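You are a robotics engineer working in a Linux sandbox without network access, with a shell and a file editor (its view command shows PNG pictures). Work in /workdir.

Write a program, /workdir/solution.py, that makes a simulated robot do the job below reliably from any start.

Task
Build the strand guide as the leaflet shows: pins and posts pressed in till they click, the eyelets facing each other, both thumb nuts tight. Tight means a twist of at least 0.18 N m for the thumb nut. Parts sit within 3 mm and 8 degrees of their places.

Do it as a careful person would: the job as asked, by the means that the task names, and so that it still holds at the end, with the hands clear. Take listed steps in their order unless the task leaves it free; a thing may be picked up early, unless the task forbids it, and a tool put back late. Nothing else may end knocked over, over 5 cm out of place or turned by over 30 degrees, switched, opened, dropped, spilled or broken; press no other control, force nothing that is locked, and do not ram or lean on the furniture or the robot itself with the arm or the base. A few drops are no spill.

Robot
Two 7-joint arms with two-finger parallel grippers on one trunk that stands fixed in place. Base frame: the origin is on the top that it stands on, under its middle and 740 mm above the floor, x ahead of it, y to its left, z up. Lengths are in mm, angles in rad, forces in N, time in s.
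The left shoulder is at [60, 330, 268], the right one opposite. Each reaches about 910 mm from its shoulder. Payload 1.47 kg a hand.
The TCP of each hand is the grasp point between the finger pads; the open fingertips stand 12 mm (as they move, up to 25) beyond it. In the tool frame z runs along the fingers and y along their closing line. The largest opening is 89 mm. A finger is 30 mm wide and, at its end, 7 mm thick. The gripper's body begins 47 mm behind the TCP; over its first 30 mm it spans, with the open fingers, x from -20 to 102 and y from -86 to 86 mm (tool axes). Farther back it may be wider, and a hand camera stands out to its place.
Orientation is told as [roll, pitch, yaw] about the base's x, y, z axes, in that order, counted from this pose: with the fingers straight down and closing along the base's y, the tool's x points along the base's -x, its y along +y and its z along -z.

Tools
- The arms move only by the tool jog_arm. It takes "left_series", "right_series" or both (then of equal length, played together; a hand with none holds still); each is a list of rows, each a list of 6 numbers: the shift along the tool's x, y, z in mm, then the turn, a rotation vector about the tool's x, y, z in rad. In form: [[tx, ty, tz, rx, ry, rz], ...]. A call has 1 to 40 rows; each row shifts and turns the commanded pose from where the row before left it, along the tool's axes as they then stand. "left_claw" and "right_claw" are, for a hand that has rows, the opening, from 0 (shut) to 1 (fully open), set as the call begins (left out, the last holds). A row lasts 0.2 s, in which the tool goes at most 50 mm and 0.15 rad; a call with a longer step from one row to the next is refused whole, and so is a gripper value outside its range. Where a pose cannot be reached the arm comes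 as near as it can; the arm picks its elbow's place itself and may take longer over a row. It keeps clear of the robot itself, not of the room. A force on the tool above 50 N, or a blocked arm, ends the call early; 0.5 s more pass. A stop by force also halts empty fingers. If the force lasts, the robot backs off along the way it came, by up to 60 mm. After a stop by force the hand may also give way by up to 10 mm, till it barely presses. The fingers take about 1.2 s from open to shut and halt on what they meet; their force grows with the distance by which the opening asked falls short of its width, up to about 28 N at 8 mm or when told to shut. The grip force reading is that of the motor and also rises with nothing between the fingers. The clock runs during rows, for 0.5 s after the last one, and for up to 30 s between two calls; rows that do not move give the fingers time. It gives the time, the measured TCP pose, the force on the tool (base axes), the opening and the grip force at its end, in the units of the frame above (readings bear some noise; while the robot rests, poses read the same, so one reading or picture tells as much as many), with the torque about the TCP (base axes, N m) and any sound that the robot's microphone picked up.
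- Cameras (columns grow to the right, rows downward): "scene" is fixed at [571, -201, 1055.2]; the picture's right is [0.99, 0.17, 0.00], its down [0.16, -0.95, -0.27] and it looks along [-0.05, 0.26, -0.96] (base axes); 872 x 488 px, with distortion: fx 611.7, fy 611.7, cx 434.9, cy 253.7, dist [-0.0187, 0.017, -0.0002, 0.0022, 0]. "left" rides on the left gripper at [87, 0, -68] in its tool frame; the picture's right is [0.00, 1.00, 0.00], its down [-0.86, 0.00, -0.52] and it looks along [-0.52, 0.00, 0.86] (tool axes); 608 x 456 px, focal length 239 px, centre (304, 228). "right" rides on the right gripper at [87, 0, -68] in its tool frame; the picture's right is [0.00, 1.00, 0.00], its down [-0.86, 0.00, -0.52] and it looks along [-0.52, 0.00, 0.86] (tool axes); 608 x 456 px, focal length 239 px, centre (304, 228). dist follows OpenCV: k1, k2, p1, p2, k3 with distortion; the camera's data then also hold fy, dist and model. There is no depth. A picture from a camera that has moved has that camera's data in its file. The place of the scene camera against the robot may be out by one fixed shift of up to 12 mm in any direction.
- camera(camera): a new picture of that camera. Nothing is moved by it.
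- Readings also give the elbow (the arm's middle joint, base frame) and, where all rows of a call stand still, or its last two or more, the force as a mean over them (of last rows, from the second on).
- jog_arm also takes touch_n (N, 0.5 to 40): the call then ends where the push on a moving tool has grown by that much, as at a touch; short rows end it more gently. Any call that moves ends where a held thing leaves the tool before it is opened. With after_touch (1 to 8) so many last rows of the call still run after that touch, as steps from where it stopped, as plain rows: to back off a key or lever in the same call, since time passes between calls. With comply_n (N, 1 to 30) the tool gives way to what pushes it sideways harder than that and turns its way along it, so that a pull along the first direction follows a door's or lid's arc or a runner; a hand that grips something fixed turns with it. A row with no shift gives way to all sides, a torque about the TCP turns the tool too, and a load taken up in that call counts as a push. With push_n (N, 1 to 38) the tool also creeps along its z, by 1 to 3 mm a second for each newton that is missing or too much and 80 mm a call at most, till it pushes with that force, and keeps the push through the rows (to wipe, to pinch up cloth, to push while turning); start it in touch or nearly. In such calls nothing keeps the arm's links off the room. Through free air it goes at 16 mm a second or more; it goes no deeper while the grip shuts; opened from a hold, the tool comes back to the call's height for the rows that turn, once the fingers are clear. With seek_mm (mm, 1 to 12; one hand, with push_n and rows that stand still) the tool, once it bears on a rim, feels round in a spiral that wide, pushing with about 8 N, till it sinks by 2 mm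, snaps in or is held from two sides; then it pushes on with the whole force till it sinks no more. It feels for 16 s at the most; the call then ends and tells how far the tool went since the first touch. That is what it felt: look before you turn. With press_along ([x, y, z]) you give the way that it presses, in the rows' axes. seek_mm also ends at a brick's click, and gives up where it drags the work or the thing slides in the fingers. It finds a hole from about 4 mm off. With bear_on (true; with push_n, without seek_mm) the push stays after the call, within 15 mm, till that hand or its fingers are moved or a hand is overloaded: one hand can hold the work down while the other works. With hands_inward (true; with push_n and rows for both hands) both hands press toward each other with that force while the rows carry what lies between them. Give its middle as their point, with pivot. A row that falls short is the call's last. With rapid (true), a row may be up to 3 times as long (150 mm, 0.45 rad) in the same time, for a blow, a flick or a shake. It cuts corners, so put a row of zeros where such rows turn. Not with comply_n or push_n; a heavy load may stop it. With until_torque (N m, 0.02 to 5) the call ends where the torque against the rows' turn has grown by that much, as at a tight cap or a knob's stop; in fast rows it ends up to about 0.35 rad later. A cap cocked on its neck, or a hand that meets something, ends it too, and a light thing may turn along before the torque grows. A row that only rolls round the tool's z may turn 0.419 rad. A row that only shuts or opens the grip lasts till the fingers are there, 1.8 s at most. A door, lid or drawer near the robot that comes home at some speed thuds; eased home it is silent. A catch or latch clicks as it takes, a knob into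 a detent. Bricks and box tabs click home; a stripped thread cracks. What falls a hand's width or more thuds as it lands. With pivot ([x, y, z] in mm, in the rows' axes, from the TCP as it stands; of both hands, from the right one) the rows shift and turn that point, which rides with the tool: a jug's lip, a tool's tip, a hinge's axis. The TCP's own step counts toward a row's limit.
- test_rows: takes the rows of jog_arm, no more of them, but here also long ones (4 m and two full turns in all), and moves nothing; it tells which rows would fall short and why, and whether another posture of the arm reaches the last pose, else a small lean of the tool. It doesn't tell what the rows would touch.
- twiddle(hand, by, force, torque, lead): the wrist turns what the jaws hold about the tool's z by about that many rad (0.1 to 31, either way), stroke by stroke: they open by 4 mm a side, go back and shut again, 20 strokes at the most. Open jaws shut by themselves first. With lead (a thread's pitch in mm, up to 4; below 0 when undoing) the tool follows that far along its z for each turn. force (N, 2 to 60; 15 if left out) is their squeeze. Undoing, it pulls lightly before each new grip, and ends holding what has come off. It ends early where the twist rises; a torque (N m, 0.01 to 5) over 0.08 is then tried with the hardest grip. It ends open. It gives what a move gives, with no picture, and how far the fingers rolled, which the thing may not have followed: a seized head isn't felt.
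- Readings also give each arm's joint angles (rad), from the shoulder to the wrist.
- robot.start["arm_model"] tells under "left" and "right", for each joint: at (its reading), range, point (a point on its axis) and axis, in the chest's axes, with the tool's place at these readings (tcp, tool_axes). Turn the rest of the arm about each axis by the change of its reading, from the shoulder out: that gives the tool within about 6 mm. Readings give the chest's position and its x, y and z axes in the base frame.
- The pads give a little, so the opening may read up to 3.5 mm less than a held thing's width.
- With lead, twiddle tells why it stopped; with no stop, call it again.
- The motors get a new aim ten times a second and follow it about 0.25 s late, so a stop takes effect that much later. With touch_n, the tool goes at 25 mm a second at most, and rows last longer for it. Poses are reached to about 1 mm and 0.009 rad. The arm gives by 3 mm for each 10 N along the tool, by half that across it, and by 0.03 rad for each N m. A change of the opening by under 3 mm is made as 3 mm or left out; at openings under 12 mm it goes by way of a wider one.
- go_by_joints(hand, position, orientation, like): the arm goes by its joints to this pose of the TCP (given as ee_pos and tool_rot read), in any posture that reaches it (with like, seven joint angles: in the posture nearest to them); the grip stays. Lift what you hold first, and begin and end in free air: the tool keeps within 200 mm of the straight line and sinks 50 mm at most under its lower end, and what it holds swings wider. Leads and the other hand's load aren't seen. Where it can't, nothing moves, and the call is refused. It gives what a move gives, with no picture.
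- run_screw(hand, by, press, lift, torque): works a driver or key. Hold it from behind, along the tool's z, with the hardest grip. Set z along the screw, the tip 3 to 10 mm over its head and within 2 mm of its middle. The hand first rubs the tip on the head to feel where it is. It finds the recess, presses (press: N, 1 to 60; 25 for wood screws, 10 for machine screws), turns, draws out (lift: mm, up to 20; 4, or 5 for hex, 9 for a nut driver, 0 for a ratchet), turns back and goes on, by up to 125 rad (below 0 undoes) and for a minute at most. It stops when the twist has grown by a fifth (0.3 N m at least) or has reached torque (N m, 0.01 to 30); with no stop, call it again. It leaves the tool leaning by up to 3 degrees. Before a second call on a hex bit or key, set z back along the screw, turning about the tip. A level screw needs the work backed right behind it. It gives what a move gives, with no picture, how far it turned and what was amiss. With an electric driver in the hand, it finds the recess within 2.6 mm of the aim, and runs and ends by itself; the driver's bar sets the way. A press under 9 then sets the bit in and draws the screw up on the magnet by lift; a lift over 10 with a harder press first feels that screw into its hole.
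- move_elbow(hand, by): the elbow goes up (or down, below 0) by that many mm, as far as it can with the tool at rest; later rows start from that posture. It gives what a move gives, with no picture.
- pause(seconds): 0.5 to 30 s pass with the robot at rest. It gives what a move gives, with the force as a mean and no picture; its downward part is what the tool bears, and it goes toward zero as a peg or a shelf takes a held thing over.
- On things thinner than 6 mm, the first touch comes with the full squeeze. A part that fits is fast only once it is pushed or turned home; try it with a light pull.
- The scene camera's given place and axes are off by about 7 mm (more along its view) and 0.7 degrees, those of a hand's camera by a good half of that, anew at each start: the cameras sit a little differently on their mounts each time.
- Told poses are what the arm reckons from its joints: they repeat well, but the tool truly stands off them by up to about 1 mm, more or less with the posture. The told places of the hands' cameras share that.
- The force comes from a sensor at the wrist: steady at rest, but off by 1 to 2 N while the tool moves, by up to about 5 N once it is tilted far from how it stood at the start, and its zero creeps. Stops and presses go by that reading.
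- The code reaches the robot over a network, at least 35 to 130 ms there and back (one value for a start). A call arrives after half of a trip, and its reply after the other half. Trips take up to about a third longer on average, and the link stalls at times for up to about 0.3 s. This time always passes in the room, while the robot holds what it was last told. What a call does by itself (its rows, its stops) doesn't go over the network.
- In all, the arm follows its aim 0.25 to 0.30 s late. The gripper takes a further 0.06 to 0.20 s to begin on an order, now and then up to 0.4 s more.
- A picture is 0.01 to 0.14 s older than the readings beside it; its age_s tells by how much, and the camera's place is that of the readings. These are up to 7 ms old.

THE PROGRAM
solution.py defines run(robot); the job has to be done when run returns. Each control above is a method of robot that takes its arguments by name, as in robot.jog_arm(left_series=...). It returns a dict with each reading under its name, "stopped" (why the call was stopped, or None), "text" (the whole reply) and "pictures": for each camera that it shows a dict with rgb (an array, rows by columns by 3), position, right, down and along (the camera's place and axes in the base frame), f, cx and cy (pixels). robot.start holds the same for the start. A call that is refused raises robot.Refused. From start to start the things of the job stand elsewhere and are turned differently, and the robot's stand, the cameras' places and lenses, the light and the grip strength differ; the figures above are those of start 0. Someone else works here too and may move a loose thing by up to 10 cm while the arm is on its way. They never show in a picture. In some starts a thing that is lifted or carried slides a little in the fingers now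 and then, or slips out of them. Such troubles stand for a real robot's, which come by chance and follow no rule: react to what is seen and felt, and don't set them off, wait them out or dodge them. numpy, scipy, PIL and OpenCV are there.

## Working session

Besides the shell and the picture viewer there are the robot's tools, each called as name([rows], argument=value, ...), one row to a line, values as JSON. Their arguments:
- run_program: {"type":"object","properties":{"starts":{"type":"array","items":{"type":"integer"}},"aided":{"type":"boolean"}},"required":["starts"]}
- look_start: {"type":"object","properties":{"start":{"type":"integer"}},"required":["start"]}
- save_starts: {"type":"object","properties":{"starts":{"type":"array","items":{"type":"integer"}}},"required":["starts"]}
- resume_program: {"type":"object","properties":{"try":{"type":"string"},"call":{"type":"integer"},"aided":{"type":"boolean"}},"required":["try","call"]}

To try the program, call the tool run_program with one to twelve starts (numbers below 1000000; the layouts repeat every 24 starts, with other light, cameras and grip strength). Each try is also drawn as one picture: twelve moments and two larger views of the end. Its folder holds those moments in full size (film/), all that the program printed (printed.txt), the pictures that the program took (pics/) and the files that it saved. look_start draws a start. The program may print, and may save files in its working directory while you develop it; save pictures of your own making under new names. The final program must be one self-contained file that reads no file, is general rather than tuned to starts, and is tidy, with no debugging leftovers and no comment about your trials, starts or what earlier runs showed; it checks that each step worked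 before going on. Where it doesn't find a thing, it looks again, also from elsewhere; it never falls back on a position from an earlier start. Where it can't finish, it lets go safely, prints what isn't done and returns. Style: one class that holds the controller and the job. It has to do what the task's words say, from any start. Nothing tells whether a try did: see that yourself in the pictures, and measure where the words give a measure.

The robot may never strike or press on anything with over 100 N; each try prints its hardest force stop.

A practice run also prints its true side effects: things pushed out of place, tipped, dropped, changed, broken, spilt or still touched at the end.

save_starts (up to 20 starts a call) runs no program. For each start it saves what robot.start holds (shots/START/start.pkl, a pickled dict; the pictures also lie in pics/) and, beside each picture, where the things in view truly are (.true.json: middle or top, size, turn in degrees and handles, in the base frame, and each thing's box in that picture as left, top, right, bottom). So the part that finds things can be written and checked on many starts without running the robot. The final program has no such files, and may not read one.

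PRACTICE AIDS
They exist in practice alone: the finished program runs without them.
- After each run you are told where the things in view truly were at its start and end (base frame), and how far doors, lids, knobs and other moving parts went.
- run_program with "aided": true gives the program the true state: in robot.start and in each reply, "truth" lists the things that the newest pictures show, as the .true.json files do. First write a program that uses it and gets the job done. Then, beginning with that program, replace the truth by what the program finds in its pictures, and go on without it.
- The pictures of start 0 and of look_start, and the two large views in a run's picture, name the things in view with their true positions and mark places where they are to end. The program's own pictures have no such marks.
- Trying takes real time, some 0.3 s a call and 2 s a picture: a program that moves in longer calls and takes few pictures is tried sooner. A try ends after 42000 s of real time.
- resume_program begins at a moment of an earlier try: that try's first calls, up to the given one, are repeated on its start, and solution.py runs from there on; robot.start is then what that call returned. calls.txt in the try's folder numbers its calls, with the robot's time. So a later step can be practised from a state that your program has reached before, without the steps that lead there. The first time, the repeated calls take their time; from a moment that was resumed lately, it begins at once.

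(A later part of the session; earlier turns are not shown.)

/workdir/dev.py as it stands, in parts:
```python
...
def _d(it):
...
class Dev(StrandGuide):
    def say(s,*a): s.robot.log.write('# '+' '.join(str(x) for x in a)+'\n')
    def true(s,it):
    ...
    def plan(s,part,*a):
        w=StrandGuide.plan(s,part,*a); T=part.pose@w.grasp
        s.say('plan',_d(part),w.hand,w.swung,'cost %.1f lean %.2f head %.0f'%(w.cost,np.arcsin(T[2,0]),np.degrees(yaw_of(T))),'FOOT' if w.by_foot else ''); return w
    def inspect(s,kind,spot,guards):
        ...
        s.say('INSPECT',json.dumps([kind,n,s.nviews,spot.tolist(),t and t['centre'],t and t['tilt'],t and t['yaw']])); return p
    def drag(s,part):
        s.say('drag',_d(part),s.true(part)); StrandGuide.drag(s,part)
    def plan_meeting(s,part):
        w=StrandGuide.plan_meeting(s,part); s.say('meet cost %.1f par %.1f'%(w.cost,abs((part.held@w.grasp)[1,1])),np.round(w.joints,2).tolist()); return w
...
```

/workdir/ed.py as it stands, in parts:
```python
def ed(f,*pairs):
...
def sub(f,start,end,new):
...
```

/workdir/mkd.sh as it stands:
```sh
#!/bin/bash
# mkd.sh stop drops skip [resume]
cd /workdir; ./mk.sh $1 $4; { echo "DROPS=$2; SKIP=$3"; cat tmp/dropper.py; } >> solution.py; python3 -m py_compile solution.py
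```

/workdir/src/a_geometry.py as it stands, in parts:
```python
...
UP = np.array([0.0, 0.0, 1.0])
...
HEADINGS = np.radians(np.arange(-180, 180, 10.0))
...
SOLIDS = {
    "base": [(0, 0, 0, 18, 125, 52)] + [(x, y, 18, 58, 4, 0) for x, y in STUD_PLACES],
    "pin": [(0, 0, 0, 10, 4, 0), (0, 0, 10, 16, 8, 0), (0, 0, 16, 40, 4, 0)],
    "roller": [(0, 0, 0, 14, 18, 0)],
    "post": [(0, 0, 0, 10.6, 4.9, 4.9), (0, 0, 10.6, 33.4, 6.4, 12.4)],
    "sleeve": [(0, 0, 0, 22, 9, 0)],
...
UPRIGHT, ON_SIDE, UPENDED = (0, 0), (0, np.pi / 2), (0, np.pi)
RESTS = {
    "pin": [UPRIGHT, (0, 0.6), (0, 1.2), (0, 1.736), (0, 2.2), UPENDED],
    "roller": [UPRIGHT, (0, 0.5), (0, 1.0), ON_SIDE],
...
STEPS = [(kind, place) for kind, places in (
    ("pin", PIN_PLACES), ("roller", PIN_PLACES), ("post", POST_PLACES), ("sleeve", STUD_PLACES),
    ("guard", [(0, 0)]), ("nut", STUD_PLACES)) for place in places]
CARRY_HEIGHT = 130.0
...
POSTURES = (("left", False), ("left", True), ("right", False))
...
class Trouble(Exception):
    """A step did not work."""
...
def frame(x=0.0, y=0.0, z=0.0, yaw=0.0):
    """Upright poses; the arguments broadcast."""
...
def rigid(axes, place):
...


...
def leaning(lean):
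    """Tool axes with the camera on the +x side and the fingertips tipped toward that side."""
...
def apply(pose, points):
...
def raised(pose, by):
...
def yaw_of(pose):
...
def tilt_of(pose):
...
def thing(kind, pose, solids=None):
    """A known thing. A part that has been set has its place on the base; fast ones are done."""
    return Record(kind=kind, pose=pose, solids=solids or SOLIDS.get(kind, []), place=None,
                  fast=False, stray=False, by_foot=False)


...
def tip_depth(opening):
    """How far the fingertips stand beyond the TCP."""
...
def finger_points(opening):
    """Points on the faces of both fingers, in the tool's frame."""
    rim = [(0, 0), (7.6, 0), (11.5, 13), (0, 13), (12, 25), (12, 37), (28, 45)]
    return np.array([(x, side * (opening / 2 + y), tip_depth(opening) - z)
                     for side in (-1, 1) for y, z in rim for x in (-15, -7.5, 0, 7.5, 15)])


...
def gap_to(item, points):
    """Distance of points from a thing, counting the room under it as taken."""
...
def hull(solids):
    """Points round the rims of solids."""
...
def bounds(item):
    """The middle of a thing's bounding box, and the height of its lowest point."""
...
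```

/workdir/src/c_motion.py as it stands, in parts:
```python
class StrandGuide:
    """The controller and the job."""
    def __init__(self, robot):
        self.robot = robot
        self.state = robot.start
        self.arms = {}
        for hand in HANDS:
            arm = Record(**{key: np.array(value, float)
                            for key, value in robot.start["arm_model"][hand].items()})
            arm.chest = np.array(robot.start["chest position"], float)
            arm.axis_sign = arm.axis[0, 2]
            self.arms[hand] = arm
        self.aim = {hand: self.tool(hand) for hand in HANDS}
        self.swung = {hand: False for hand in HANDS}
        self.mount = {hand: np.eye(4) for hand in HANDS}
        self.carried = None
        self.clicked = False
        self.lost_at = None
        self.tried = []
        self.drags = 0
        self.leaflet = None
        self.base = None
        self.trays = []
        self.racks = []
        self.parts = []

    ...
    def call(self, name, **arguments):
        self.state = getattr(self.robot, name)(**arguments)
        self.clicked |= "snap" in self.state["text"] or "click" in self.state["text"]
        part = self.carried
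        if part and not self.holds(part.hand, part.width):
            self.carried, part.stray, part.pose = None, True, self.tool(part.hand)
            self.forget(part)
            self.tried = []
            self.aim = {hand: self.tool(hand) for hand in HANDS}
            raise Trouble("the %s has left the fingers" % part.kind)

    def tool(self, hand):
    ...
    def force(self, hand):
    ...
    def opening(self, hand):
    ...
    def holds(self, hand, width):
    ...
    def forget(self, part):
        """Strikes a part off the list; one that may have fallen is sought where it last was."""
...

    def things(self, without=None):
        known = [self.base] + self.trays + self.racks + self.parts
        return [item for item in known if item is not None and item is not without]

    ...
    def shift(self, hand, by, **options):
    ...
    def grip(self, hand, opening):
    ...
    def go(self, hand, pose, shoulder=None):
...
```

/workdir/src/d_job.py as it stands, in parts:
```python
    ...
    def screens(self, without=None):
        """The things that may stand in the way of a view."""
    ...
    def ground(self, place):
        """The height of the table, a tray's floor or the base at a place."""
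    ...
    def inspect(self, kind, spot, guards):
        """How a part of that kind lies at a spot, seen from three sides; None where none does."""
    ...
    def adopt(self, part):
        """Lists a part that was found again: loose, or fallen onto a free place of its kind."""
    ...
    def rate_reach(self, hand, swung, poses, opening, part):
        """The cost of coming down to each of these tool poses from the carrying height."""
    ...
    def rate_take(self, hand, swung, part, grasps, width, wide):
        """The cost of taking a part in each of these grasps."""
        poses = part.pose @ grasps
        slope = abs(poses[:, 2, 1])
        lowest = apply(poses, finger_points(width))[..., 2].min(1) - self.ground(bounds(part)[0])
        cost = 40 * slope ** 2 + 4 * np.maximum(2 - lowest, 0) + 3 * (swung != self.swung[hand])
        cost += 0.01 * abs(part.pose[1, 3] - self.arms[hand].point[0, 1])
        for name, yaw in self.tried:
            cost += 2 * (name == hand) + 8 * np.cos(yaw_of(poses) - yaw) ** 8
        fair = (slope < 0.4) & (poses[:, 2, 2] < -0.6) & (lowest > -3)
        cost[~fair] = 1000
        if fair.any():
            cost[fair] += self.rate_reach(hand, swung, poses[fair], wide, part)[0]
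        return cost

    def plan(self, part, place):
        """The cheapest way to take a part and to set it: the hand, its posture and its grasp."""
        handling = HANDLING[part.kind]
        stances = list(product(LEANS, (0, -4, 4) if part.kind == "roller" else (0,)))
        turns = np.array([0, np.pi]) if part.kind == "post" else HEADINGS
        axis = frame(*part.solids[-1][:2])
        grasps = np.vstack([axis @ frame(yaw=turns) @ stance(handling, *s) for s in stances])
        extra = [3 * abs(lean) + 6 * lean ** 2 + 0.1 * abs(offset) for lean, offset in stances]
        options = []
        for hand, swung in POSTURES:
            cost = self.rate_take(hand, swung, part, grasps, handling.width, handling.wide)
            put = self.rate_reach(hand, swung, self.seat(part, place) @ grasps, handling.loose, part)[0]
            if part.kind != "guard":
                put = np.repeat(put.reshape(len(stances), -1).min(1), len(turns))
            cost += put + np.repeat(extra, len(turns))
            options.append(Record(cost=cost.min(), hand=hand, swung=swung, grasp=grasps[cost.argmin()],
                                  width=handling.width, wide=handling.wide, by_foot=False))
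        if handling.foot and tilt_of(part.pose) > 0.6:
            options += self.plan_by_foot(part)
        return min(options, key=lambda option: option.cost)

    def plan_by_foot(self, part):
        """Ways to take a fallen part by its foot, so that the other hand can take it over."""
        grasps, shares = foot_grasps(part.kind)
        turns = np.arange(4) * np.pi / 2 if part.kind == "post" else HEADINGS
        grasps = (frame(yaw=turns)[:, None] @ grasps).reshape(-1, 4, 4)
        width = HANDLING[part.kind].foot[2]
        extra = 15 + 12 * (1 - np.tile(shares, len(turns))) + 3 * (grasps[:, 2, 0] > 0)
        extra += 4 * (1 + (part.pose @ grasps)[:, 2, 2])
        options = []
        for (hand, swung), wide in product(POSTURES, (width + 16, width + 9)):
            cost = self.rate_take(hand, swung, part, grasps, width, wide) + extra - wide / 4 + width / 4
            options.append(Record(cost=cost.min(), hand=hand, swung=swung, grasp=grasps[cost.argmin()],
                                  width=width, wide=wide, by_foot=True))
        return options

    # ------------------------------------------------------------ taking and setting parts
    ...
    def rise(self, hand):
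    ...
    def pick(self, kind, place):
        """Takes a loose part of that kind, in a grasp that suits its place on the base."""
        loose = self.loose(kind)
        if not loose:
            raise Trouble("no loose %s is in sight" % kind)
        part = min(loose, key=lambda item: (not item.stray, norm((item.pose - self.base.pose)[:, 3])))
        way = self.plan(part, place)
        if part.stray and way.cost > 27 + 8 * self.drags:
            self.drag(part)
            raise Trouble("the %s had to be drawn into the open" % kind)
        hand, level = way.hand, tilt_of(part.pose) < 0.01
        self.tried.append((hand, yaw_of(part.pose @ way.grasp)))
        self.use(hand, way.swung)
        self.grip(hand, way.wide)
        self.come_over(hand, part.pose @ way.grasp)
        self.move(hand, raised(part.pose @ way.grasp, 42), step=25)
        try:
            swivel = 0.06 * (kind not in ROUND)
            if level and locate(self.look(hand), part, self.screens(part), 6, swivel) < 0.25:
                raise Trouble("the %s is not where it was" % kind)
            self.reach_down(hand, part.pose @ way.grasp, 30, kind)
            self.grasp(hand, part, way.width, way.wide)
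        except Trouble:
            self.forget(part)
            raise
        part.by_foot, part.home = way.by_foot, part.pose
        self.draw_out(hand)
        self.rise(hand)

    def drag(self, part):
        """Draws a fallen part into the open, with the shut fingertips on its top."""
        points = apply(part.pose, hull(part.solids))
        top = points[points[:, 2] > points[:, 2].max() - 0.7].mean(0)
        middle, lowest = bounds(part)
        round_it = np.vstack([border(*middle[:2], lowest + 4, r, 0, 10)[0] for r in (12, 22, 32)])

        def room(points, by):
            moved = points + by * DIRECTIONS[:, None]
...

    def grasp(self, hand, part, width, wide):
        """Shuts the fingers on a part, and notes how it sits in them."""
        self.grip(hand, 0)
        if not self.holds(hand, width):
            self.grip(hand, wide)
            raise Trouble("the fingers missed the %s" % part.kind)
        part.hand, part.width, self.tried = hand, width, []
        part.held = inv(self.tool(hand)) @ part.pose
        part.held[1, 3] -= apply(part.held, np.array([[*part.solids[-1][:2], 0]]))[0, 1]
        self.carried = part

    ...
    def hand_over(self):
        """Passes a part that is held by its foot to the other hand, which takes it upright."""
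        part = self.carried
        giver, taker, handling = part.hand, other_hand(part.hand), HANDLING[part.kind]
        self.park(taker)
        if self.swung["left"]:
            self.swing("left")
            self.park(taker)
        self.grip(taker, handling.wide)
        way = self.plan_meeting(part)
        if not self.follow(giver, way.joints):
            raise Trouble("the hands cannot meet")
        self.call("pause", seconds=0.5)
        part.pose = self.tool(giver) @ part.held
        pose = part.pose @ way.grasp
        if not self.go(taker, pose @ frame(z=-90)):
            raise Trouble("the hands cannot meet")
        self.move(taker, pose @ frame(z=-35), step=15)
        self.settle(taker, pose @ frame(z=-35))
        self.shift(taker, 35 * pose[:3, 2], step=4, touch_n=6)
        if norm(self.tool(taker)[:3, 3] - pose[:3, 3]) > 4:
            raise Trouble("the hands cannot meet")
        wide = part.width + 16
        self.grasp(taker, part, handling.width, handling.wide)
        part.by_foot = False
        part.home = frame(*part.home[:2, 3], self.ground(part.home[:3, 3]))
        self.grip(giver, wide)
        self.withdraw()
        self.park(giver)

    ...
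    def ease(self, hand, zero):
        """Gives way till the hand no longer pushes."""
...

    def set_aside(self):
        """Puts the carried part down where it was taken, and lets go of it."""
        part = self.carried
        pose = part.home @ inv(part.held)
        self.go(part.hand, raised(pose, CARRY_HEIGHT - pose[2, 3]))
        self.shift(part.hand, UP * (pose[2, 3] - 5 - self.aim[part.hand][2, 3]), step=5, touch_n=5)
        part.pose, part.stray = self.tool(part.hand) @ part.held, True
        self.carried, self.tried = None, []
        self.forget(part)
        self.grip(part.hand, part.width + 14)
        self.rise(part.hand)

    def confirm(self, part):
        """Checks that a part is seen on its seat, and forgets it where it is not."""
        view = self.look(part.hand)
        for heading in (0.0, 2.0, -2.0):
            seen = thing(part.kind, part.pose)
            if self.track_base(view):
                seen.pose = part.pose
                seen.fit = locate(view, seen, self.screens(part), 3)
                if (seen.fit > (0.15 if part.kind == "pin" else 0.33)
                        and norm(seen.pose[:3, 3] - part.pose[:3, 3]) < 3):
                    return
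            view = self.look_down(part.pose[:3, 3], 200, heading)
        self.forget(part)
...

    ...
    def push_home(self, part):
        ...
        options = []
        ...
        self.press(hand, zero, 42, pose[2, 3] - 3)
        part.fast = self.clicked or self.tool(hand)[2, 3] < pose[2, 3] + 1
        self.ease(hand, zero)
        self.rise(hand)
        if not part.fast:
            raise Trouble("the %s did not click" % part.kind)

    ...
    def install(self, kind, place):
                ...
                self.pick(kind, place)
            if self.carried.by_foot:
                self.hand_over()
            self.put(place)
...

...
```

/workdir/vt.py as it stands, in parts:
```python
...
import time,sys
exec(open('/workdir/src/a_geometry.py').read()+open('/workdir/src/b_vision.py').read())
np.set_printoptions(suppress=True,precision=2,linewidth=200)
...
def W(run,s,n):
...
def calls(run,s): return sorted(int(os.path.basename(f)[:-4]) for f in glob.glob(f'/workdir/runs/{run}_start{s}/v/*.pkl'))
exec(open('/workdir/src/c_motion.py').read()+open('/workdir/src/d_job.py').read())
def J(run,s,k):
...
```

```bash
cd /workdir; for s in 16 17 18; do echo "== $s"; grep -n "====\|plan\|stray\|TROUBLE\|meet\|drag\|load\|confirm\|seek\|limit" runs/032_start$s/log.txt | grep -v "left the fingers\|drawn into" | cut -c1-130 | sed 's/# //; s/stray pin \[[^]]*\]/stray/; s/ f0\...)/)/'; done | head -150
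```

```text
== 16
50:==== step 0 pin (30, 16.5) after call 46
51:plan pin(324.8 -58.6 5.0 0.0°) right False cost 2.7 lean 0.00 head -70 
91:stray None None None
102:stray None None None
116:stray tilt 99 fit 0.25 col 0.77 true tilt 100 err (-0.4 1.0 0.9)
118:plan pin(558.6 96.5 10.5 100.0°) left False cost 15.3 lean 0.16 head 99 FOOT
129:meet cost 3.8 par 0.0 [1.12, 0.09, -0.0, 2.11, -1.02, 1.09, -1.88]
155:load pin(468.6 164.1 29.8 -164.5°) true-est [1.3 0.9 0.2] tilt 3 yaw -108.0
191:confirm pin(469.0 164.5 8.0 35.7°) true-est [2.  0.5 0. ] tilt 0 yaw -108.0 
192:==== step 1 pin (-30, 16.5) after call 168
193:plan pin(283.4 -86.2 5.0 0.0°) right False cost 2.5 lean 0.00 head -60 
232:stray tilt 100 fit 0.33 col 0.90 true tilt 100 err (-0.7 -0.1 -0.2)
234:plan pin(289.0 -91.1 24.2 39.9°) right False cost 17.0 lean 0.00 head 37 FOOT
245:meet cost 3.6 par 0.0 [0.14, 0.53, 0.0, 1.75, 1.02, 1.86, 0.56]
271:load pin(421.1 130.7 29.8 -124.5°) true-est [-1.   0.3  0.2] tilt 1 yaw -17.0
278:242 401s jog_a l {'seek': 4} [424.2 129.8  56.9] F[ 0.  -0.2  0.8] w8.1  stopped in row 3 (left hand): it sank and bears again
305:confirm pin(421.5 130.9 8.0 35.4°) true-est [ 0.5 -0.9  0. ] tilt 1 yaw -21.0 
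306:==== step 2 pin (60, -16.5) after call 266
307:plan pin(241.5 -113.8 5.0 0.0°) left False cost 6.2 lean 0.00 head -180 
341:stray tilt 31 fit 0.21 col 0.95 true tilt 148 err (-4.1 3.4 16.9)
343:plan pin(531.1 129.8 20.0 -120.1°) left False cost 4.0 lean 0.53 head 60 
353:TROUBLE the fingers missed the pin
373:stray tilt 32 fit 0.29 col 0.84 true tilt 148 err (-2.2 7.1 12.9)
375:plan pin(530.8 115.3 13.9 119.9°) left False cost 8.5 lean 0.35 head -61 
397:load pin(513.6 156.9 29.5 75.4°) true-est [  0.4  -0.9 -14.5] tilt 178 yaw 57.0
417:confirm pin(513.7 156.3 8.0 35.6°)  
418:==== step 3 pin (0, -16.5) after call 358
419:plan pin(199.8 -142.1 5.0 0.0°) left False cost 5.7 lean -0.20 head -40 
456:stray tilt 113 fit 0.32 col 0.93 None None
458:plan pin(329.8 -4.5 23.4 80.0°) right False cost 18.1 lean 0.06 head 80 FOOT
469:meet cost 4.1 par 0.0 [0.13, 0.65, 0.0, 1.69, 1.09, 1.98, 0.53]
496:load pin(465.3 121.4 29.4 -154.7°) 
524:confirm pin(464.9 121.4 8.0 35.5°)  
525:==== step 4 pin (-60, -16.5) after call 449
526:plan pin(158.9 -170.0 5.0 0.0°) left False cost 7.1 lean 0.26 head -180 
564:stray tilt 71 fit 0.31 col 0.96 None None
566:plan pin(304.8 -53.8 8.2 120.3°) right False cost 206.8 lean -0.16 head -66 FOOT
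567:drag pin(304.8 -53.8 8.2 120.3°) 
599:stray tilt 70 fit 0.34 col 0.97 None None
601:plan pin(307.4 -52.7 8.1 119.9°) right False cost 225.3 lean -0.18 head -57 FOOT
602:drag pin(307.4 -52.7 8.1 119.9°) 
634:stray tilt 71 fit 0.36 col 0.97 None None
636:plan pin(305.0 -54.6 8.2 120.2°) right False cost 205.7 lean -0.16 head -64 FOOT
637:drag pin(305.0 -54.6 8.2 120.2°) 
669:stray tilt 70 fit 0.32 col 0.98 None None
671:plan pin(307.7 -53.0 8.2 119.9°) right False cost 219.0 lean -0.17 head -57 FOOT
672:drag pin(307.7 -53.0 8.2 119.9°) 
704:stray tilt 70 fit 0.35 col 0.97 None None
706:plan pin(305.9 -53.6 8.0 120.0°) right False cost 219.3 lean -0.18 head -61 FOOT
707:drag pin(305.9 -53.6 8.0 120.0°) 
739:stray tilt 70 fit 0.35 col 0.96 None None
741:plan pin(305.0 -54.2 8.1 120.1°) right False cost 212.9 lean -0.17 head -63 FOOT
742:drag pin(305.0 -54.2 8.1 120.1°) 
774:stray tilt 70 fit 0.35 col 0.96 None None
776:plan pin(303.4 -55.4 8.2 120.2°) right False cost 210.7 lean -0.17 head -66 FOOT
777:drag pin(303.4 -55.4 8.2 120.2°) 
809:stray tilt 71 fit 0.36 col 0.97 None None
811:plan pin(306.6 -53.7 8.2 119.9°) right False cost 216.7 lean -0.16 head -57 FOOT
812:drag pin(306.6 -53.7 8.2 119.9°) 
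844:stray tilt 70 fit 0.36 col 0.97 None None
846:plan pin(306.6 -53.4 8.2 119.9°) right False cost 218.9 lean -0.17 head -57 FOOT
847:drag pin(306.6 -53.4 8.2 119.9°) 
856:TROUBLE the pin could not be set
== 17
50:==== step 0 pin (30, 16.5) after call 46
51:plan pin(306.6 -36.9 5.0 0.0°) right False cost 3.0 lean 0.00 head -180 
87:stray tilt 0 fit 0.36 col 1.00 true tilt 0 err (-0.2 0.9 -0.3)
89:plan pin(431.7 138.9 18.0 0.0°) left False cost 1.9 lean 0.00 head -180 
111:load pin(442.3 159.8 30.1 118.4°) true-est [-0.3  0.2 -0.1] tilt 0 yaw -33.0
140:confirm pin(442.0 159.3 8.0 48.5°) true-est [-0.  -0.3  0. ] tilt 1 yaw -33.0 
141:==== step 1 pin (-30, 16.5) after call 122
142:plan pin(266.0 -65.8 5.0 0.0°) left False cost 4.0 lean 0.00 head -180 
176:stray tilt 95 fit 0.31 col 0.89 true tilt 100 err (-0.0 1.0 1.0)
178:plan pin(331.1 -0.2 9.5 -57.8°) left False cost 39.3 lean 0.09 head -66 FOOT
179:drag pin(331.1 -0.2 9.5 -57.8°) true-est [ 0.  -1.  -0.6] tilt 100 yaw 38.0
209:stray tilt 100 fit 0.34 col 0.89 true tilt 100 err (0.8 0.1 0.1)
211:plan pin(338.2 -15.1 10.9 -79.9°) right False cost 41.4 lean 0.34 head -74 FOOT
212:drag pin(338.2 -15.1 10.9 -79.9°) true-est [ 0.1 -0.1 -0.4] tilt 100 yaw 21.0
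248:stray tilt 99 fit 0.31 col 0.89 true tilt 100 err (1.2 0.6 1.1)
250:plan pin(317.9 21.0 10.4 -79.9°) left False cost 31.0 lean 0.33 head -81 FOOT
261:meet cost 2.6 par 0.0 [0.43, 0.56, -0.0, 1.42, 0.71, 1.73, 0.97]
291:load pin(402.2 112.5 30.3 -121.7°) true-est [-0.2  0.5  0.7] tilt 4 yaw 50.0
324:confirm pin(402.3 113.5 8.0 48.3°) true-est [0.7 0.5 0. ] tilt 1 yaw 55.0 
325:==== step 2 pin (60, -16.5) after call 278
326:plan pin(225.0 -94.2 5.0 0.0°) right False cost 2.5 lean 0.00 head 30 
365:stray tilt 97 fit 0.29 col 0.87 true tilt 100 err (-1.2 1.0 0.6)
367:plan pin(282.3 -20.8 13.9 19.8°) right False cost 55.5 lean 0.13 head 21 FOOT
368:drag pin(282.3 -20.8 13.9 19.8°) true-est [ 1.2 -1.  -0.4] tilt 100 yaw 104.0
400:stray tilt 100 fit 0.34 col 0.88 true tilt 100 err (-0.4 1.1 -0.2)
402:plan pin(279.5 -16.3 15.1 39.9°) right False cost 28.3 lean 0.01 head 33 FOOT
412:TROUBLE the fingers missed the pin
436:stray tilt 102 fit 0.33 col 0.91 true tilt 100 err (-0.8 0.3 -0.2)
438:plan pin(280.9 -18.1 16.3 39.6°) right False cost 35.9 lean 0.05 head 33 FOOT
439:drag pin(280.9 -18.1 16.3 39.6°) true-est [ 0.8 -0.3 -1.1] tilt 100 yaw 103.0
471:stray tilt 103 fit 0.34 col 0.90 true tilt 100 err (0.2 0.6 -0.2)
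473:plan pin(281.2 -18.4 17.1 39.2°) right False cost 25.0 lean 0.07 head 31 FOOT
483:TROUBLE the fingers missed the pin
507:stray tilt 101 fit 0.35 col 0.89 true tilt 100 err (-0.7 0.4 -0.3)
509:plan pin(283.0 -20.2 15.2 39.6°) right False cost 40.6 lean 0.18 head 32 FOOT
519:TROUBLE the fingers missed the pin
543:stray tilt 102 fit 0.33 col 0.91 true tilt 100 err (-0.2 0.3 -0.4)
545:plan pin(284.2 -22.0 16.2 39.3°) right False cost 64.2 lean 0.04 head 30 FOOT
546:drag pin(284.2 -22.0 16.2 39.3°) true-est [ 0.2 -0.3 -1.1] tilt 100 yaw 84.0
578:stray tilt 102 fit 0.34 col 0.90 true tilt 100 err (-0.0 -0.1 -0.6)
580:plan pin(283.4 -22.4 16.3 39.3°) right False cost 47.1 lean 0.04 head 30 FOOT
590:TROUBLE the fingers missed the pin
614:stray tilt 91 fit 0.24 col 0.79 true tilt 100 err (-2.9 2.0 1.2)
616:plan pin(284.9 -24.9 12.3 -4.2°) right False cost 68.8 lean 0.02 head 27 FOOT
617:drag pin(284.9 -24.9 12.3 -4.2°) true-est [ 2.9 -2.  -0.9] tilt 100 yaw 84.0
649:stray tilt 101 fit 0.33 col 0.91 true tilt 100 err (-0.1 0.0 -0.2)
651:plan pin(285.4 -25.4 15.8 39.4°) right False cost 40.5 lean 0.20 head 33 FOOT
664:TROUBLE the pin could not be set
== 18
50:==== step 0 pin (30, 16.5) after call 46
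51:plan pin(210.7 -17.4 5.0 0.0°) left False cost 4.2 lean 0.00 head 90 
87:stray None None None
98:stray tilt 99 fit 0.24 col 0.83 true tilt 100 err (-0.0 0.9 0.3)
100:plan pin(229.3 45.3 10.4 -139.9°) left False cost 17.9 lean 0.16 head -148 FOOT
113:meet cost 3.8 par 0.0 [1.12, 0.09, -0.0, 2.1, -1.01, 1.09, -1.89]
139:load pin(386.4 182.9 30.0 23.3°) true-est [-0.4  0.1  0. ] tilt 0 yaw -151.0
169:confirm pin(386.4 183.1 8.0 43.3°) true-est [-0.4 -0.1  0. ] tilt 0 yaw -150.0 
170:==== step 1 pin (-30, 16.5) after call 148
171:plan pin(176.6 -53.5 5.0 0.0°) right False cost 3.4 lean 0.00 head -30 
214:stray tilt 62 fit 0.34 col 0.98 true tilt 65 err (0.2 0.6 -0.2)
216:plan pin(169.7 -30.9 7.5 121.7°) left False cost 94.9 lean -0.56 head 139 
217:drag pin(169.7 -30.9 7.5 121.7°) true-est [-0.2 -0.6 -1.8] tilt 65 yaw -137.0
252:stray tilt 71 fit 0.38 col 0.97 true tilt 74 err (0.3 0.5 -0.7)
254:plan pin(173.8 -34.7 8.2 140.3°) right False cost 223.9 lean -0.17 head -48 FOOT
255:drag pin(173.8 -34.7 8.2 140.3°) true-est [-0.3 -0.5 -0.9] tilt 74 yaw -133.0
288:stray tilt 70 fit 0.36 col 0.96 true tilt 74 err (0.6 0.6 -0.4)
290:plan pin(180.8 -26.8 8.2 140.3°) right False cost 224.7 lean -0.17 head -49 FOOT
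291:drag pin(180.8 -26.8 8.2 140.3°) true-est [-0.6 -0.6 -0.9] tilt 74 yaw 45.0
327:stray tilt 76 fit 0.34 col 0.96 true tilt 77 err (1.6 0.2 -1.8)
329:plan pin(174.3 -31.6 9.4 99.1°) right False cost 136.1 lean 0.07 head 102 FOOT
330:drag pin(174.3 -31.6 9.4 99.1°) true-est [-0.7 -0.2 -0.2] tilt 77 yaw 47.0
370:stray tilt 130 fit 0.28 col 0.89 true tilt 128 err (0.2 1.0 -0.8)
372:plan pin(178.6 -4.8 28.7 -59.9°) left False cost 21.3 lean -0.00 head -58 FOOT
383:meet cost 7.7 par 0.0 [0.77, -0.14, -0.0, 2.39, 0.42, 0.38, 2.78]
411:load pin(343.5 141.2 30.2 63.3°) true-est [ 0.5 -0.2  0.8] tilt 1 yaw -94.0
439:380 634s jog_a r  [341.6 141.   72.6] F[ 0.  -0.3 -0.1] w0.0  stopped in row 2 (right hand): F passed its limit at 50 N (the r
444:confirm pin(343.0 141.6 8.0 43.4°) true-est [0.  0.4 0. ] tilt 0 yaw -94.0 
445:==== step 2 pin (60, -16.5) after call 383
446:plan pin(142.4 -89.8 5.0 0.0°) right False cost 3.3 lean -0.20 head 20 
485:stray tilt 100 fit 0.27 col 1.00 true tilt 100 err (-0.3 0.9 0.8)
487:plan pin(308.0 72.0 28.6 180.0°) left False cost 15.1 lean 0.17 head 179 FOOT
500:meet cost 3.8 par 0.0 [1.12, 0.09, -0.0, 2.11, -1.01, 1.09, -1.88]
526:load pin(431.5 179.8 30.3 -6.6°) true-est [-0.5  0.3 -0.3] tilt 1 yaw 179.0
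556:481 782s jog_a r  [429.9 179.1  72.8] F[-0.1 -0.1  0.1] w0.0  stopped in row 2 (right hand): F passed its limit at 50 N (the r
561:confirm pin(431.2 179.8 8.0 43.3°) true-est [-0.2 -0.8  0. ] tilt 2 yaw 179.0 
```

View /workdir/runs/032_start16/film.png

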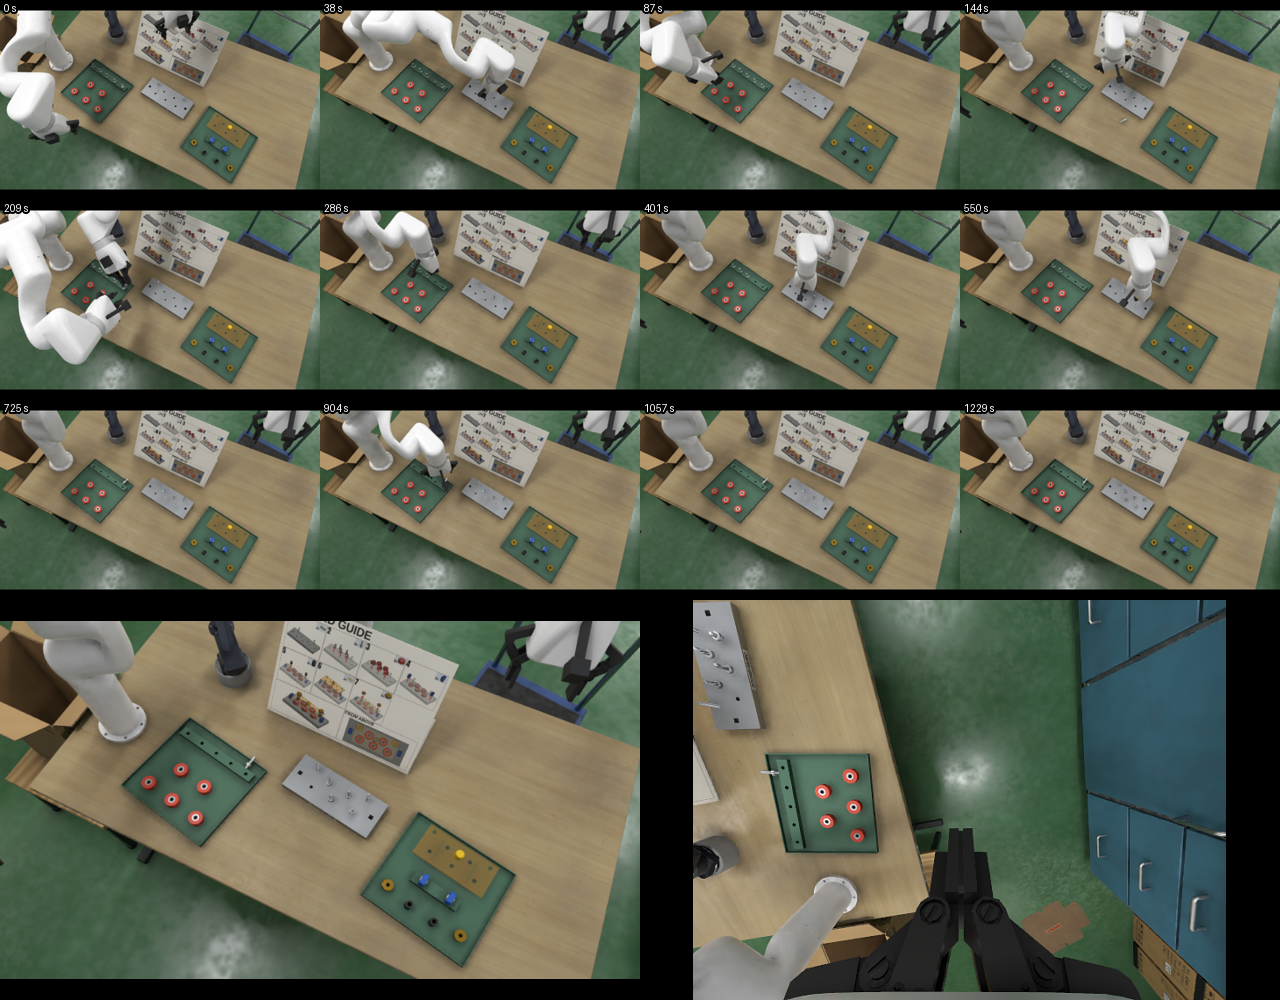

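```bash
cd /workdir && sed -n 341,417p runs/032_start16/log.txt | grep -v "pause\|go_by" | cut -c1-170 | tail -44; sed -n 430,440p runs/032_start18/log.txt | cut -c1-200; sed -n 402,412p runs/032_start17/log.txt | cut -c1-120
```

```text
# base True base(455.4 134.7 0.0 35.4° f0.41) true-est [ 0.6 -0.7  0. ] tilt 0 yaw 36.0
314 camera left
317 camera left
320 camera left
323 camera left
# stray pin [528. 122.  14.] tilt 32 fit 0.29 col 0.84 true tilt 148 err (-2.2 7.1 12.9)
# INSPECT ["pin", 314, [317, 320, 323], [527.9504113699184, 121.99684269880628, 14.0], [530.0, 118.0, 18.0], 148, 100.0]
# plan pin(530.8 115.3 13.9 119.9° f0.29) left False cost 8.5 lean 0.35 head -61 
324 518s jog_a l {'claw': 0.29} [532.1 129.  101.8] F[ 0.2 -0.1  0.4] w26.0   
327 522s jog_a l  [522.7 136.   94.1] F[ 0.2 -0.5  0.2] w26.0   
328 523s jog_a l  [522.9 135.6  82.7] F[ 0.  -0.7  0.3] w26.0   
329 524s jog_a l {'touch': 8} [523.  136.2  67.5] F[ 0.1 -0.7  0.4] w26.0 [0.3, 0.27, 0.04, 2.28, 0.66, 0.45, -1.31]  
330 526s jog_a l {'touch': 8} [522.8 135.2  52.2] F[ 0.1 -0.5  0.3] w26.0 [0.3, 0.31, 0.06, 2.28, 0.7, 0.42, -1.35]  
331 527s jog_a l {'claw': 0.0} [522.8 135.2  52.2] F[ 0.2 -0.6  0.5] w8.1   
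332 529s jog_a l  [522.7 135.8 129.7] F[ 0.1 -0.6  0. ] w8.1   
335 camera left
# base True base(455.5 135.2 0.0 35.4° f0.41) true-est [ 0.5 -1.2  0. ] tilt 0 yaw 36.0
336 533s jog_a l  [513.1 155.   73.3] F[ 0.3 -0.3  0.2] w8.1   
337 camera left
# base True base(455.4 135.1 0.0 35.4° f0.41) true-est [ 0.6 -1.1  0. ] tilt 0 yaw 36.0
338 534s jog_a l  [509.4 155.7  73.5] F[ 4.5 -0.8  1.7] w8.5   
339 536s jog_a l {'touch': 3} [508.9 154.8  68.6] F[ 1.8 -0.7  0. ] w8.5  stopped in row 4 (left hand): F changed by as much as was asked 
340 536s jog_a l  [506.3 155.8  73.8] F[ 1.8 -1.  -0.1] w8.5   
341 538s jog_a l  [510.8 155.5  73.9] F[-0.4 -0.4  0.4] w8.1   
342 538s jog_a l  [513.1 154.8  73.1] F[-1.3  0.5  0.3] w8.1   
# load pin(513.6 156.9 29.5 75.4° f0.29) true-est [  0.4  -0.9 -14.5] tilt 178 yaw 57.0
# feed level 58.6
343 541s jog_a l {'touch': 4} [513.9 154.3  60.3] F[ 0.1 -0.2  1. ] w8.1  stopped in row 9 (left hand): F changed by as much as was asked 
344 542s jog_a l  [514.  154.2  60.3] F[-1.3  0.4  4.9] w8.1   
345 543s jog_a l  [514.7 154.1  60.5] F[-2.3  1.   8.5] w8.1   
346 544s jog_a l  [514.8 154.1  60.5] F[-3.7  1.9 12.4] w8.1   
347 545s jog_a l  [513.9 154.   60.4] F[ 0.6 -0.5  0.6] w8.1   
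348 546s jog_a l {'claw': 0.25} [513.9 154.   60.3] F[ 0.1 -0.2  0.5] w22.0   
349 547s jog_a l  [514.2 154.5 130. ] F[ 0.3 -0.2  0.2] w22.0   
350 549s jog_a l {'claw': 0.0} [514.2 154.6 130. ] F[ 0.2 -0.1  0.4] w0.0   
353 camera left
# base True base(455.1 135.0 0.0 35.6° f0.41) 
354 552s jog_a l  [513.4 156.6  88.1] F[ 0.2 -0.2  0.5] w0.0   
355 555s jog_a l {'touch': 4} [513.5 156.7  69.6] F[ 0.2 -0.1  0.6] w0.0   
356 556s jog_a l  [513.6 156.7  69.8] F[ 0.2 -0.1  0.6] w0.0   
357 558s jog_a l  [513.8 156.9 130.6] F[0.1 0.  0.3] w0.0   
358 camera left
# base True base(455.3 134.9 0.0 35.6° f0.41) 
# confirm pin(513.7 156.3 8.0 35.6° f0.29)  
371 625s jog_a r  [343.1 141.8  78.7] F[ 0.3 -1.1  6.2] w0.0   
372 626s jog_a r  [343.1 142.8  78.6] F[ 0.1 -1.2  8.8] w0.0   
373 627s jog_a r  [343.4 143.1  78.4] F[ 0.4 -0.2 11.2] w0.0   
374 628s jog_a r  [343.4 141.9  77.8] F[ 0.2 -0.9 13.1] w0.0   
375 629s jog_a r  [343.1 142.2  77.5] F[ 0.9 -0.4 15.3] w0.0   
376 630s jog_a r  [343.1 142.1  77.3] F[ 0.9 -0.9 16.7] w0.0   
377 631s jog_a r  [343.3 141.6  76.7] F[ 0.8 -1.  18.9] w0.0   
378 632s jog_a r  [342.8 142.2  76.4] F[ 0.7 -1.4 21.9] w0.0   
379 633s jog_a r  [342.7 142.7  76.1] F[ 0.1 -1.1 23.5] w0.0   
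380 634s jog_a r  [341.6 141.   72.6] F[ 0.  -0.3 -0.1] w0.0  stopped in row 2 (right hand): F passed its limit at 50 N (the readings are from after the stop) heard: snap
381 635s jog_a r  [341.8 141.3  72.5] F[-0.2 -0.6  0.6] w0.0   
# plan pin(279.5 -16.3 15.1 39.9° f0.34) right False cost 28.3 lean 0.01 head 33 FOOT
343 564s jog_a r {'claw': 0.36} [277.5 -16.9 106.6] F[ 0.6 -0.7  0. ] w32.3   
344 569s go_by r  [275.2 -10.9 130.5] F[ 0.7 -0.3  0.1] w32.3 [0.9, -0.02, 0.23, 2.36, -0.34, 1.0, 0.77]  
345 570s pause r  [275.2 -11.  130.4] F[ 0.6 -0.4  0.2] w32.3   
346 572s jog_a r  [275.  -10.9  76. ] F[ 0.8 -0.4 -0.2] w32.3   
347 573s jog_a r  [274.8 -11.3  64.1] F[ 1.  -0.3 -0.1] w32.3   
348 574s jog_a r {'touch': 8} [275.  -11.7  49.3] F[ 0.8 -0.5  0.2] w32.3 [0.89, 0.17, 0.22, 2.41, -0.48, 0.79, 0.91]  
349 576s jog_a r {'touch': 8} [275.  -11.4  34.1] F[ 0.6 -0.7  0. ] w32.3 [0.89, 0.21, 0.21, 2.41, -0.51, 0.75, 0.94]  
350 581s jog_a r {'claw': 0.0} [275.2 -11.3  34.1] F[2.8 0.1 0.6] w20.0   
351 582s jog_a r {'claw': 0.36} [275.2 -11.3  34.1] F[ 0.4 -0.2  0.2] w32.0   
# TROUBLE the fingers missed the pin
```

```bash
cd /workdir && cp -r src src_032 && python3 - <<'E'
from ed import *
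sub('d_job.py','    def drag(self, part):','    def grasp(self, hand','')
ed('dev.py','''    def drag(s,part):
        s.say('drag',_d(part),s.true(part)); StrandGuide.drag(s,part)
''','',"'FOOT' if w.by_foot else ''","w.purpose")
ed('c_motion.py','self.drags = 0','self.rescues = 0')
ed('a_geometry.py','fast=False, stray=False, by_foot=False)','fast=False, stray=False)',
'(0, 1.736), (0, 2.2), UPENDED]','(0, 1.736), (0, 2.2), (0, 2.65), UPENDED]',
'''    rim = [(0, 0), (7.6, 0), (11.5, 13), (0, 13), (12, 25), (12, 37), (28, 45)]
    return np.array([(x, side * (opening / 2 + y), tip_depth(opening) - z)
                     for side in (-1, 1) for y, z in rim for x in (-15, -7.5, 0, 7.5, 15)])
''','''    rim = [(0, 0), (3.8, 0), (7.6, 0), (11.5, 13), (0, 13), (12, 25), (12, 37), (28, 45)]
    return np.array([(x, side * (opening / 2 + y), tip_depth(opening) - z)
                     for side in (-1, 1) for y, z in rim for x in np.linspace(-15, 15, 5 if z else 9)])
''')
ed('d_job.py',
'''            cost[fair] += self.rate_reach(hand, swung, poses[fair], wide, part)[0]
        return cost
''','''            cost[fair] += self.rate_reach(hand, swung, poses[fair], wide, part)[0]
            if part.stray:
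                tips = apply(poses[fair], finger_points(width))
                room = np.min([gap_to(item, tips).min(1) for item in self.things(part)], 0)
                cost[fair] += 15 * np.maximum(1 - room, 0)
        return cost
''',
'''                                  width=handling.width, wide=handling.wide, by_foot=False))
        if handling.foot and tilt_of(part.pose) > 0.6:
            options += self.plan_by_foot(part)
''','''                                  width=handling.width, wide=handling.wide, purpose="set"))
        if handling.foot and tilt_of(part.pose) > 0.6:
            options += self.plan_by_foot(part)
        if handling.foot and part.stray:
            options += self.plan_rescue(part)
''',
'''                                  width=width, wide=wide, by_foot=True))
        return options
''','''                                  width=width, wide=wide, purpose="pass"))
        return options

    def plan_rescue(self, part):
        """Ways to pinch a fallen part across its axis or end to end, just to get it free."""
        top, axis = part.solids[-1][3], part.pose[:3, 2]
        bearing = np.arctan2(axis[1], axis[0]) if abs(axis[2]) < 0.98 else yaw_of(part.pose)
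        pinches = [(z, 2 * (a if part.kind != "post" else 6), 0)
                   for _, _, bottom, end, a, _ in part.solids
                   for z in np.linspace(bottom + 3, end - 3, 1 + int((end - bottom) / 10))]
        if abs(axis[2]) < 0.25:
            pinches.append((top / 2, top, np.pi / 2))
        stances = list(product((0, np.pi), (0, 0.4, -0.4), (0, 6, -6, 12, -12), (6, 3, 0, -3)))
        options = []
        for z, width, turn in pinches:
            point = apply(part.pose, np.array([[0, 0, z]]))[0]
            poses = np.array([frame(*point, bearing + turn + half) @ rigid(leaning(lean), 0)
                              @ frame(x, 0, depth - tip_depth(width))
                              for half, lean, x, depth in stances])
            extra = np.array([4 * abs(lean) + abs(x) / 3 + 60 * max(0.25 - depth / width, 0) ** 1.5
                              for _, lean, x, depth in stances]) + 24 + 8 * self.rescues
            grasps = inv(part.pose) @ poses
            wide = np.ptp(apply(inv(grasps[0]), hull(part.solids))[:, 1]) + 10
            for hand, swung in POSTURES:
                cost = self.rate_take(hand, swung, part, grasps, width, wide) + extra
                options.append(Record(cost=cost.min(), hand=hand, swung=swung, width=None, wide=wide,
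                                      grasp=grasps[cost.argmin()], purpose="free"))
        return options

    def open_spot(self, near):
        """A place on the bench, in or between the trays, that is clear of everything."""
        grid = np.array(list(product((-60, 0, 60), (-60, 0, 60), (0,))))
        ends = [apply(tray.pose, grid) for tray in self.trays]
        spots = np.linspace(ends[0], ends[-1], 41).reshape(-1, 3)
        room = np.min([gap_to(item, spots) for item in self.screens(self.carried)], 0)
        return spots[(np.minimum(room, 70) - norm(spots - near, axis=1) / 20).argmax()]
''',
'''        if part.stray and way.cost > 27 + 8 * self.drags:
            self.drag(part)
            raise Trouble("the %s had to be drawn into the open" % kind)
''','',
'part.by_foot, part.home = way.by_foot, part.pose','part.purpose, part.home = way.purpose, part.pose',
'        part.by_foot = False\n','        part.purpose = "set"\n',
'''        self.grip(hand, 0)
        if not self.holds(hand, width):
''','''        self.grip(hand, 0)
        width = width or max(self.opening(hand), 7)
        if not self.holds(hand, width):
''',
'''            if self.carried.by_foot:
''','''            if self.carried.purpose == "free":
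                self.rescues += 1
                self.set_aside()
                raise Trouble("the %s had to be laid in the open first" % kind)
            if self.carried.purpose == "pass":
''','        self.drags = 0\n','        self.rescues = 0\n',
'''        part.fast = self.clicked or self.tool(hand)[2, 3] < pose[2, 3] + 1
        self.ease(hand, zero)
        self.rise(hand)
        if not part.fast:
''','''        felt = self.clicked or (self.force(hand) - zero)[2] > 20
        part.fast = self.clicked or felt and self.tool(hand)[2, 3] < pose[2, 3] + 1
        self.ease(hand, zero)
        self.rise(hand)
        if not felt:
            self.forget(part)
        if not part.fast:
''')
sub('d_job.py','    def set_aside(self):','    def confirm(self','''    def set_aside(self):
        """Puts the carried part down in the open, or the guard where it was, and lets go of it."""
        part = self.carried
        hand, part.pose = part.hand, part.home
        middle, lowest = bounds(part)
        spot = middle if part.kind == "guard" else self.open_spot(middle)
        poses = (frame(*spot[:2], self.ground(spot), HEADINGS) @ frame(*-middle[:2], -lowest)
                 @ part.pose @ inv(part.held))
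        cost = self.rate_reach(hand, self.swung[hand], poses, part.width + 14, part)[0]
        pose = poses[(cost + 2 * abs(HEADINGS)).argmin()]
        self.go(hand, raised(pose, CARRY_HEIGHT - pose[2, 3]))
        self.shift(hand, UP * (pose[2, 3] - 3 - self.aim[hand][2, 3]), step=5, touch_n=4)
        self.lose()
        self.grip(hand, part.width + 14)
        self.rise(hand)

''')
ed('c_motion.py','''            self.carried, part.stray, part.pose = None, True, self.tool(part.hand)
            self.forget(part)
            self.tried = []
''','''            self.lose()
''','''    def things(self, without=None):''','''    def lose(self):
        """Notes that the carried part is out of the fingers, somewhere under them."""
        part, self.carried, self.tried = self.carried, None, []
        part.stray, part.pose = True, self.tool(part.hand)
        self.forget(part)

    def things(self, without=None):''')
E
./mkd.sh 5 "range(5)" "()"; grep -n "====" runs/032_start1[67]/log.txt; grep -c REFUSED runs/032_start1[67]/log.txt
OMP_NUM_THREADS=1 python3 - <<'E'
exec(open('vt.py').read())
import json
for run,s in (('032',16),('032',17),('032',18),('031',16)):
    L=open(f'runs/{run}_start{s}/log.txt').read().split('\n'); seen=[]
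    for l in L:
        if l.startswith('# ===='): k=int(l.split()[3])
        if l.startswith('# INSPECT'):
            kind,n,ns,spot,c,tilt,yaw=json.loads(l[10:])
            if len(ns)<3 or any(norm(np.subtract(spot,q))<6 for q in seen): continue
            seen.append(spot)
            j=J(run,s,k); j.rescues=0; vs=[W(run,s,m) for m in ns]; d=vs[0].d; j.parts,j.base=d.parts,d.base
            for t in j.trays: t.solids=SOLIDS['tray']
            it=iter(vs); j.look_down=lambda *a: next(it)
            for v in vs: v.hand=v.d.hand
            p=j.inspect(kind,np.array(spot),[])
            if not p: continue
            j.adopt(p); t0=time.time(); w=j.plan(p,STEPS[k][1]); T=p.pose@w.grasp
            print(run,s,k,'tilt %.0f (%s)'%(np.degrees(tilt_of(p.pose)),tilt),bounds(p)[0].round(),c,w.purpose,'%.1f'%w.cost,w.hand,'wide %.0f lean %.2f'%(w.wide,np.arcsin(T[2,0])),'%.1fs'%(time.time()-t0),flush=True)
E
```

```text
runs/032_start16/log.txt:50:# ==== step 0 pin (30, 16.5) after call 46
runs/032_start16/log.txt:192:# ==== step 1 pin (-30, 16.5) after call 168
runs/032_start16/log.txt:306:# ==== step 2 pin (60, -16.5) after call 266
runs/032_start16/log.txt:418:# ==== step 3 pin (0, -16.5) after call 358
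runs/032_start16/log.txt:525:# ==== step 4 pin (-60, -16.5) after call 449
runs/032_start17/log.txt:50:# ==== step 0 pin (30, 16.5) after call 46
runs/032_start17/log.txt:141:# ==== step 1 pin (-30, 16.5) after call 122
runs/032_start17/log.txt:325:# ==== step 2 pin (60, -16.5) after call 278
runs/032_start16/log.txt:1
runs/032_start17/log.txt:0
032 16 0 tilt 99 (100) [561.  77.   8.] [561.0, 76.0, 7.0] pass 15.3 left wide 32 lean 0.16 1.8s
032 16 1 tilt 100 (100) [ 273. -103.   22.] [274.0, -103.0, 22.0] pass 17.0 right wide 32 lean 0.00 2.8s
032 16 2 tilt 150 (148) [529. 119.  19.] [530.0, 118.0, 19.0] pass 18.0 left wide 32 lean 0.34 5.4s
032 16 2 tilt 149 (148) [529. 118.  19.] [530.0, 118.0, 18.0] pass 18.3 left wide 32 lean 0.32 5.1s
032 16 3 tilt 113 (None) [328. -23.  16.] None pass 16.9 left wide 32 lean 0.40 2.3s
032 16 4 tilt 71 (None) [297. -37.  15.] None free 27.0 right wide 26 lean -0.00 1.3s
032 17 0 tilt 0 (0) [432. 139.  38.] [432.0, 138.0, 38.0] set 1.9 left wide 26 lean 0.00 1.5s
032 17 1 tilt 95 (100) [323.  18.   8.] [323.0, 17.0, 7.0] free 45.3 right wide 51 lean -0.40 1.7s
032 17 1 tilt 100 (100) [335.   4.   9.] [334.0, 4.0, 7.0] free 70.5 right wide 26 lean 0.00 1.8s
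032 17 1 tilt 99 (100) [316.  41.   8.] [315.0, 40.0, 7.0] free 43.0 right wide 26 lean 0.40 1.7s
032 17 2 tilt 97 (100) [264. -28.  12.] [265.0, -29.0, 11.0] free 44.7 right wide 51 lean 0.00 1.7s
032 18 0 tilt 99 (100) [246.  56.   8.] [246.0, 55.0, 7.0] pass 17.9 left wide 32 lean 0.16 1.7s
032 18 1 tilt 62 (65) [157. -18.  17.] [157.0, -19.0, 15.0] free 30.5 right wide 26 lean -0.00 1.3s
032 18 1 tilt 71 (74) [161. -21.  15.] [161.0, -21.0, 14.0] free 31.4 right wide 26 lean -0.00 1.3s
032 18 1 tilt 70 (74) [169. -12.  15.] [168.0, -13.0, 14.0] free 30.4 right wide 26 lean -0.00 1.3s
032 18 1 tilt 130 (128) [170.   8.  16.] [170.0, 7.0, 15.0] pass 20.8 right wide 32 lean -0.00 3.3s
032 18 2 tilt 100 (100) [328.  72.  26.] [328.0, 71.0, 25.0] pass 15.1 left wide 32 lean 0.17 1.6s
032 18 3 tilt 100 (100) [ 174. -155.   12.] [173.0, -154.0, 11.0] free 38.6 right wide 51 lean -0.40 1.5s
032 18 3 tilt 99 (100) [ 169. -146.   12.] [168.0, -147.0, 11.0] free 37.0 right wide 51 lean -0.40 1.6s
032 18 3 tilt 95 (100) [464.  95.   8.] [463.0, 95.0, 7.0] pass 15.0 left wide 32 lean 0.09 1.7s
032 18 4 tilt 99 (100) [ 123. -111.   22.] [123.0, -111.0, 22.0] pass 20.3 right wide 32 lean 0.17 2.3s
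031 16 0 tilt 101 (100) [414.  57.  27.] [414.0, 58.0, 25.0] pass 15.3 left wide 32 lean 0.18 1.8s
031 16 1 tilt 129 (127) [ 278. -110.   20.] [279.0, -111.0, 19.0] pass 17.5 right wide 32 lean -0.03 3.9s
031 16 2 tilt 95 (100) [450.  17.   8.] [451.0, 16.0, 7.0] pass 15.7 right wide 32 lean 0.08 1.7s
031 16 3 tilt 112 (113) [294. -14.  11.] [296.0, -13.0, 11.0] free 27.8 right wide 26 lean 0.00 2.3s
031 16 4 tilt 95 (100) [351. -11.   8.] [353.0, -11.0, 7.0] pass 29.9 left wide 25 lean 0.26 1.7s
```

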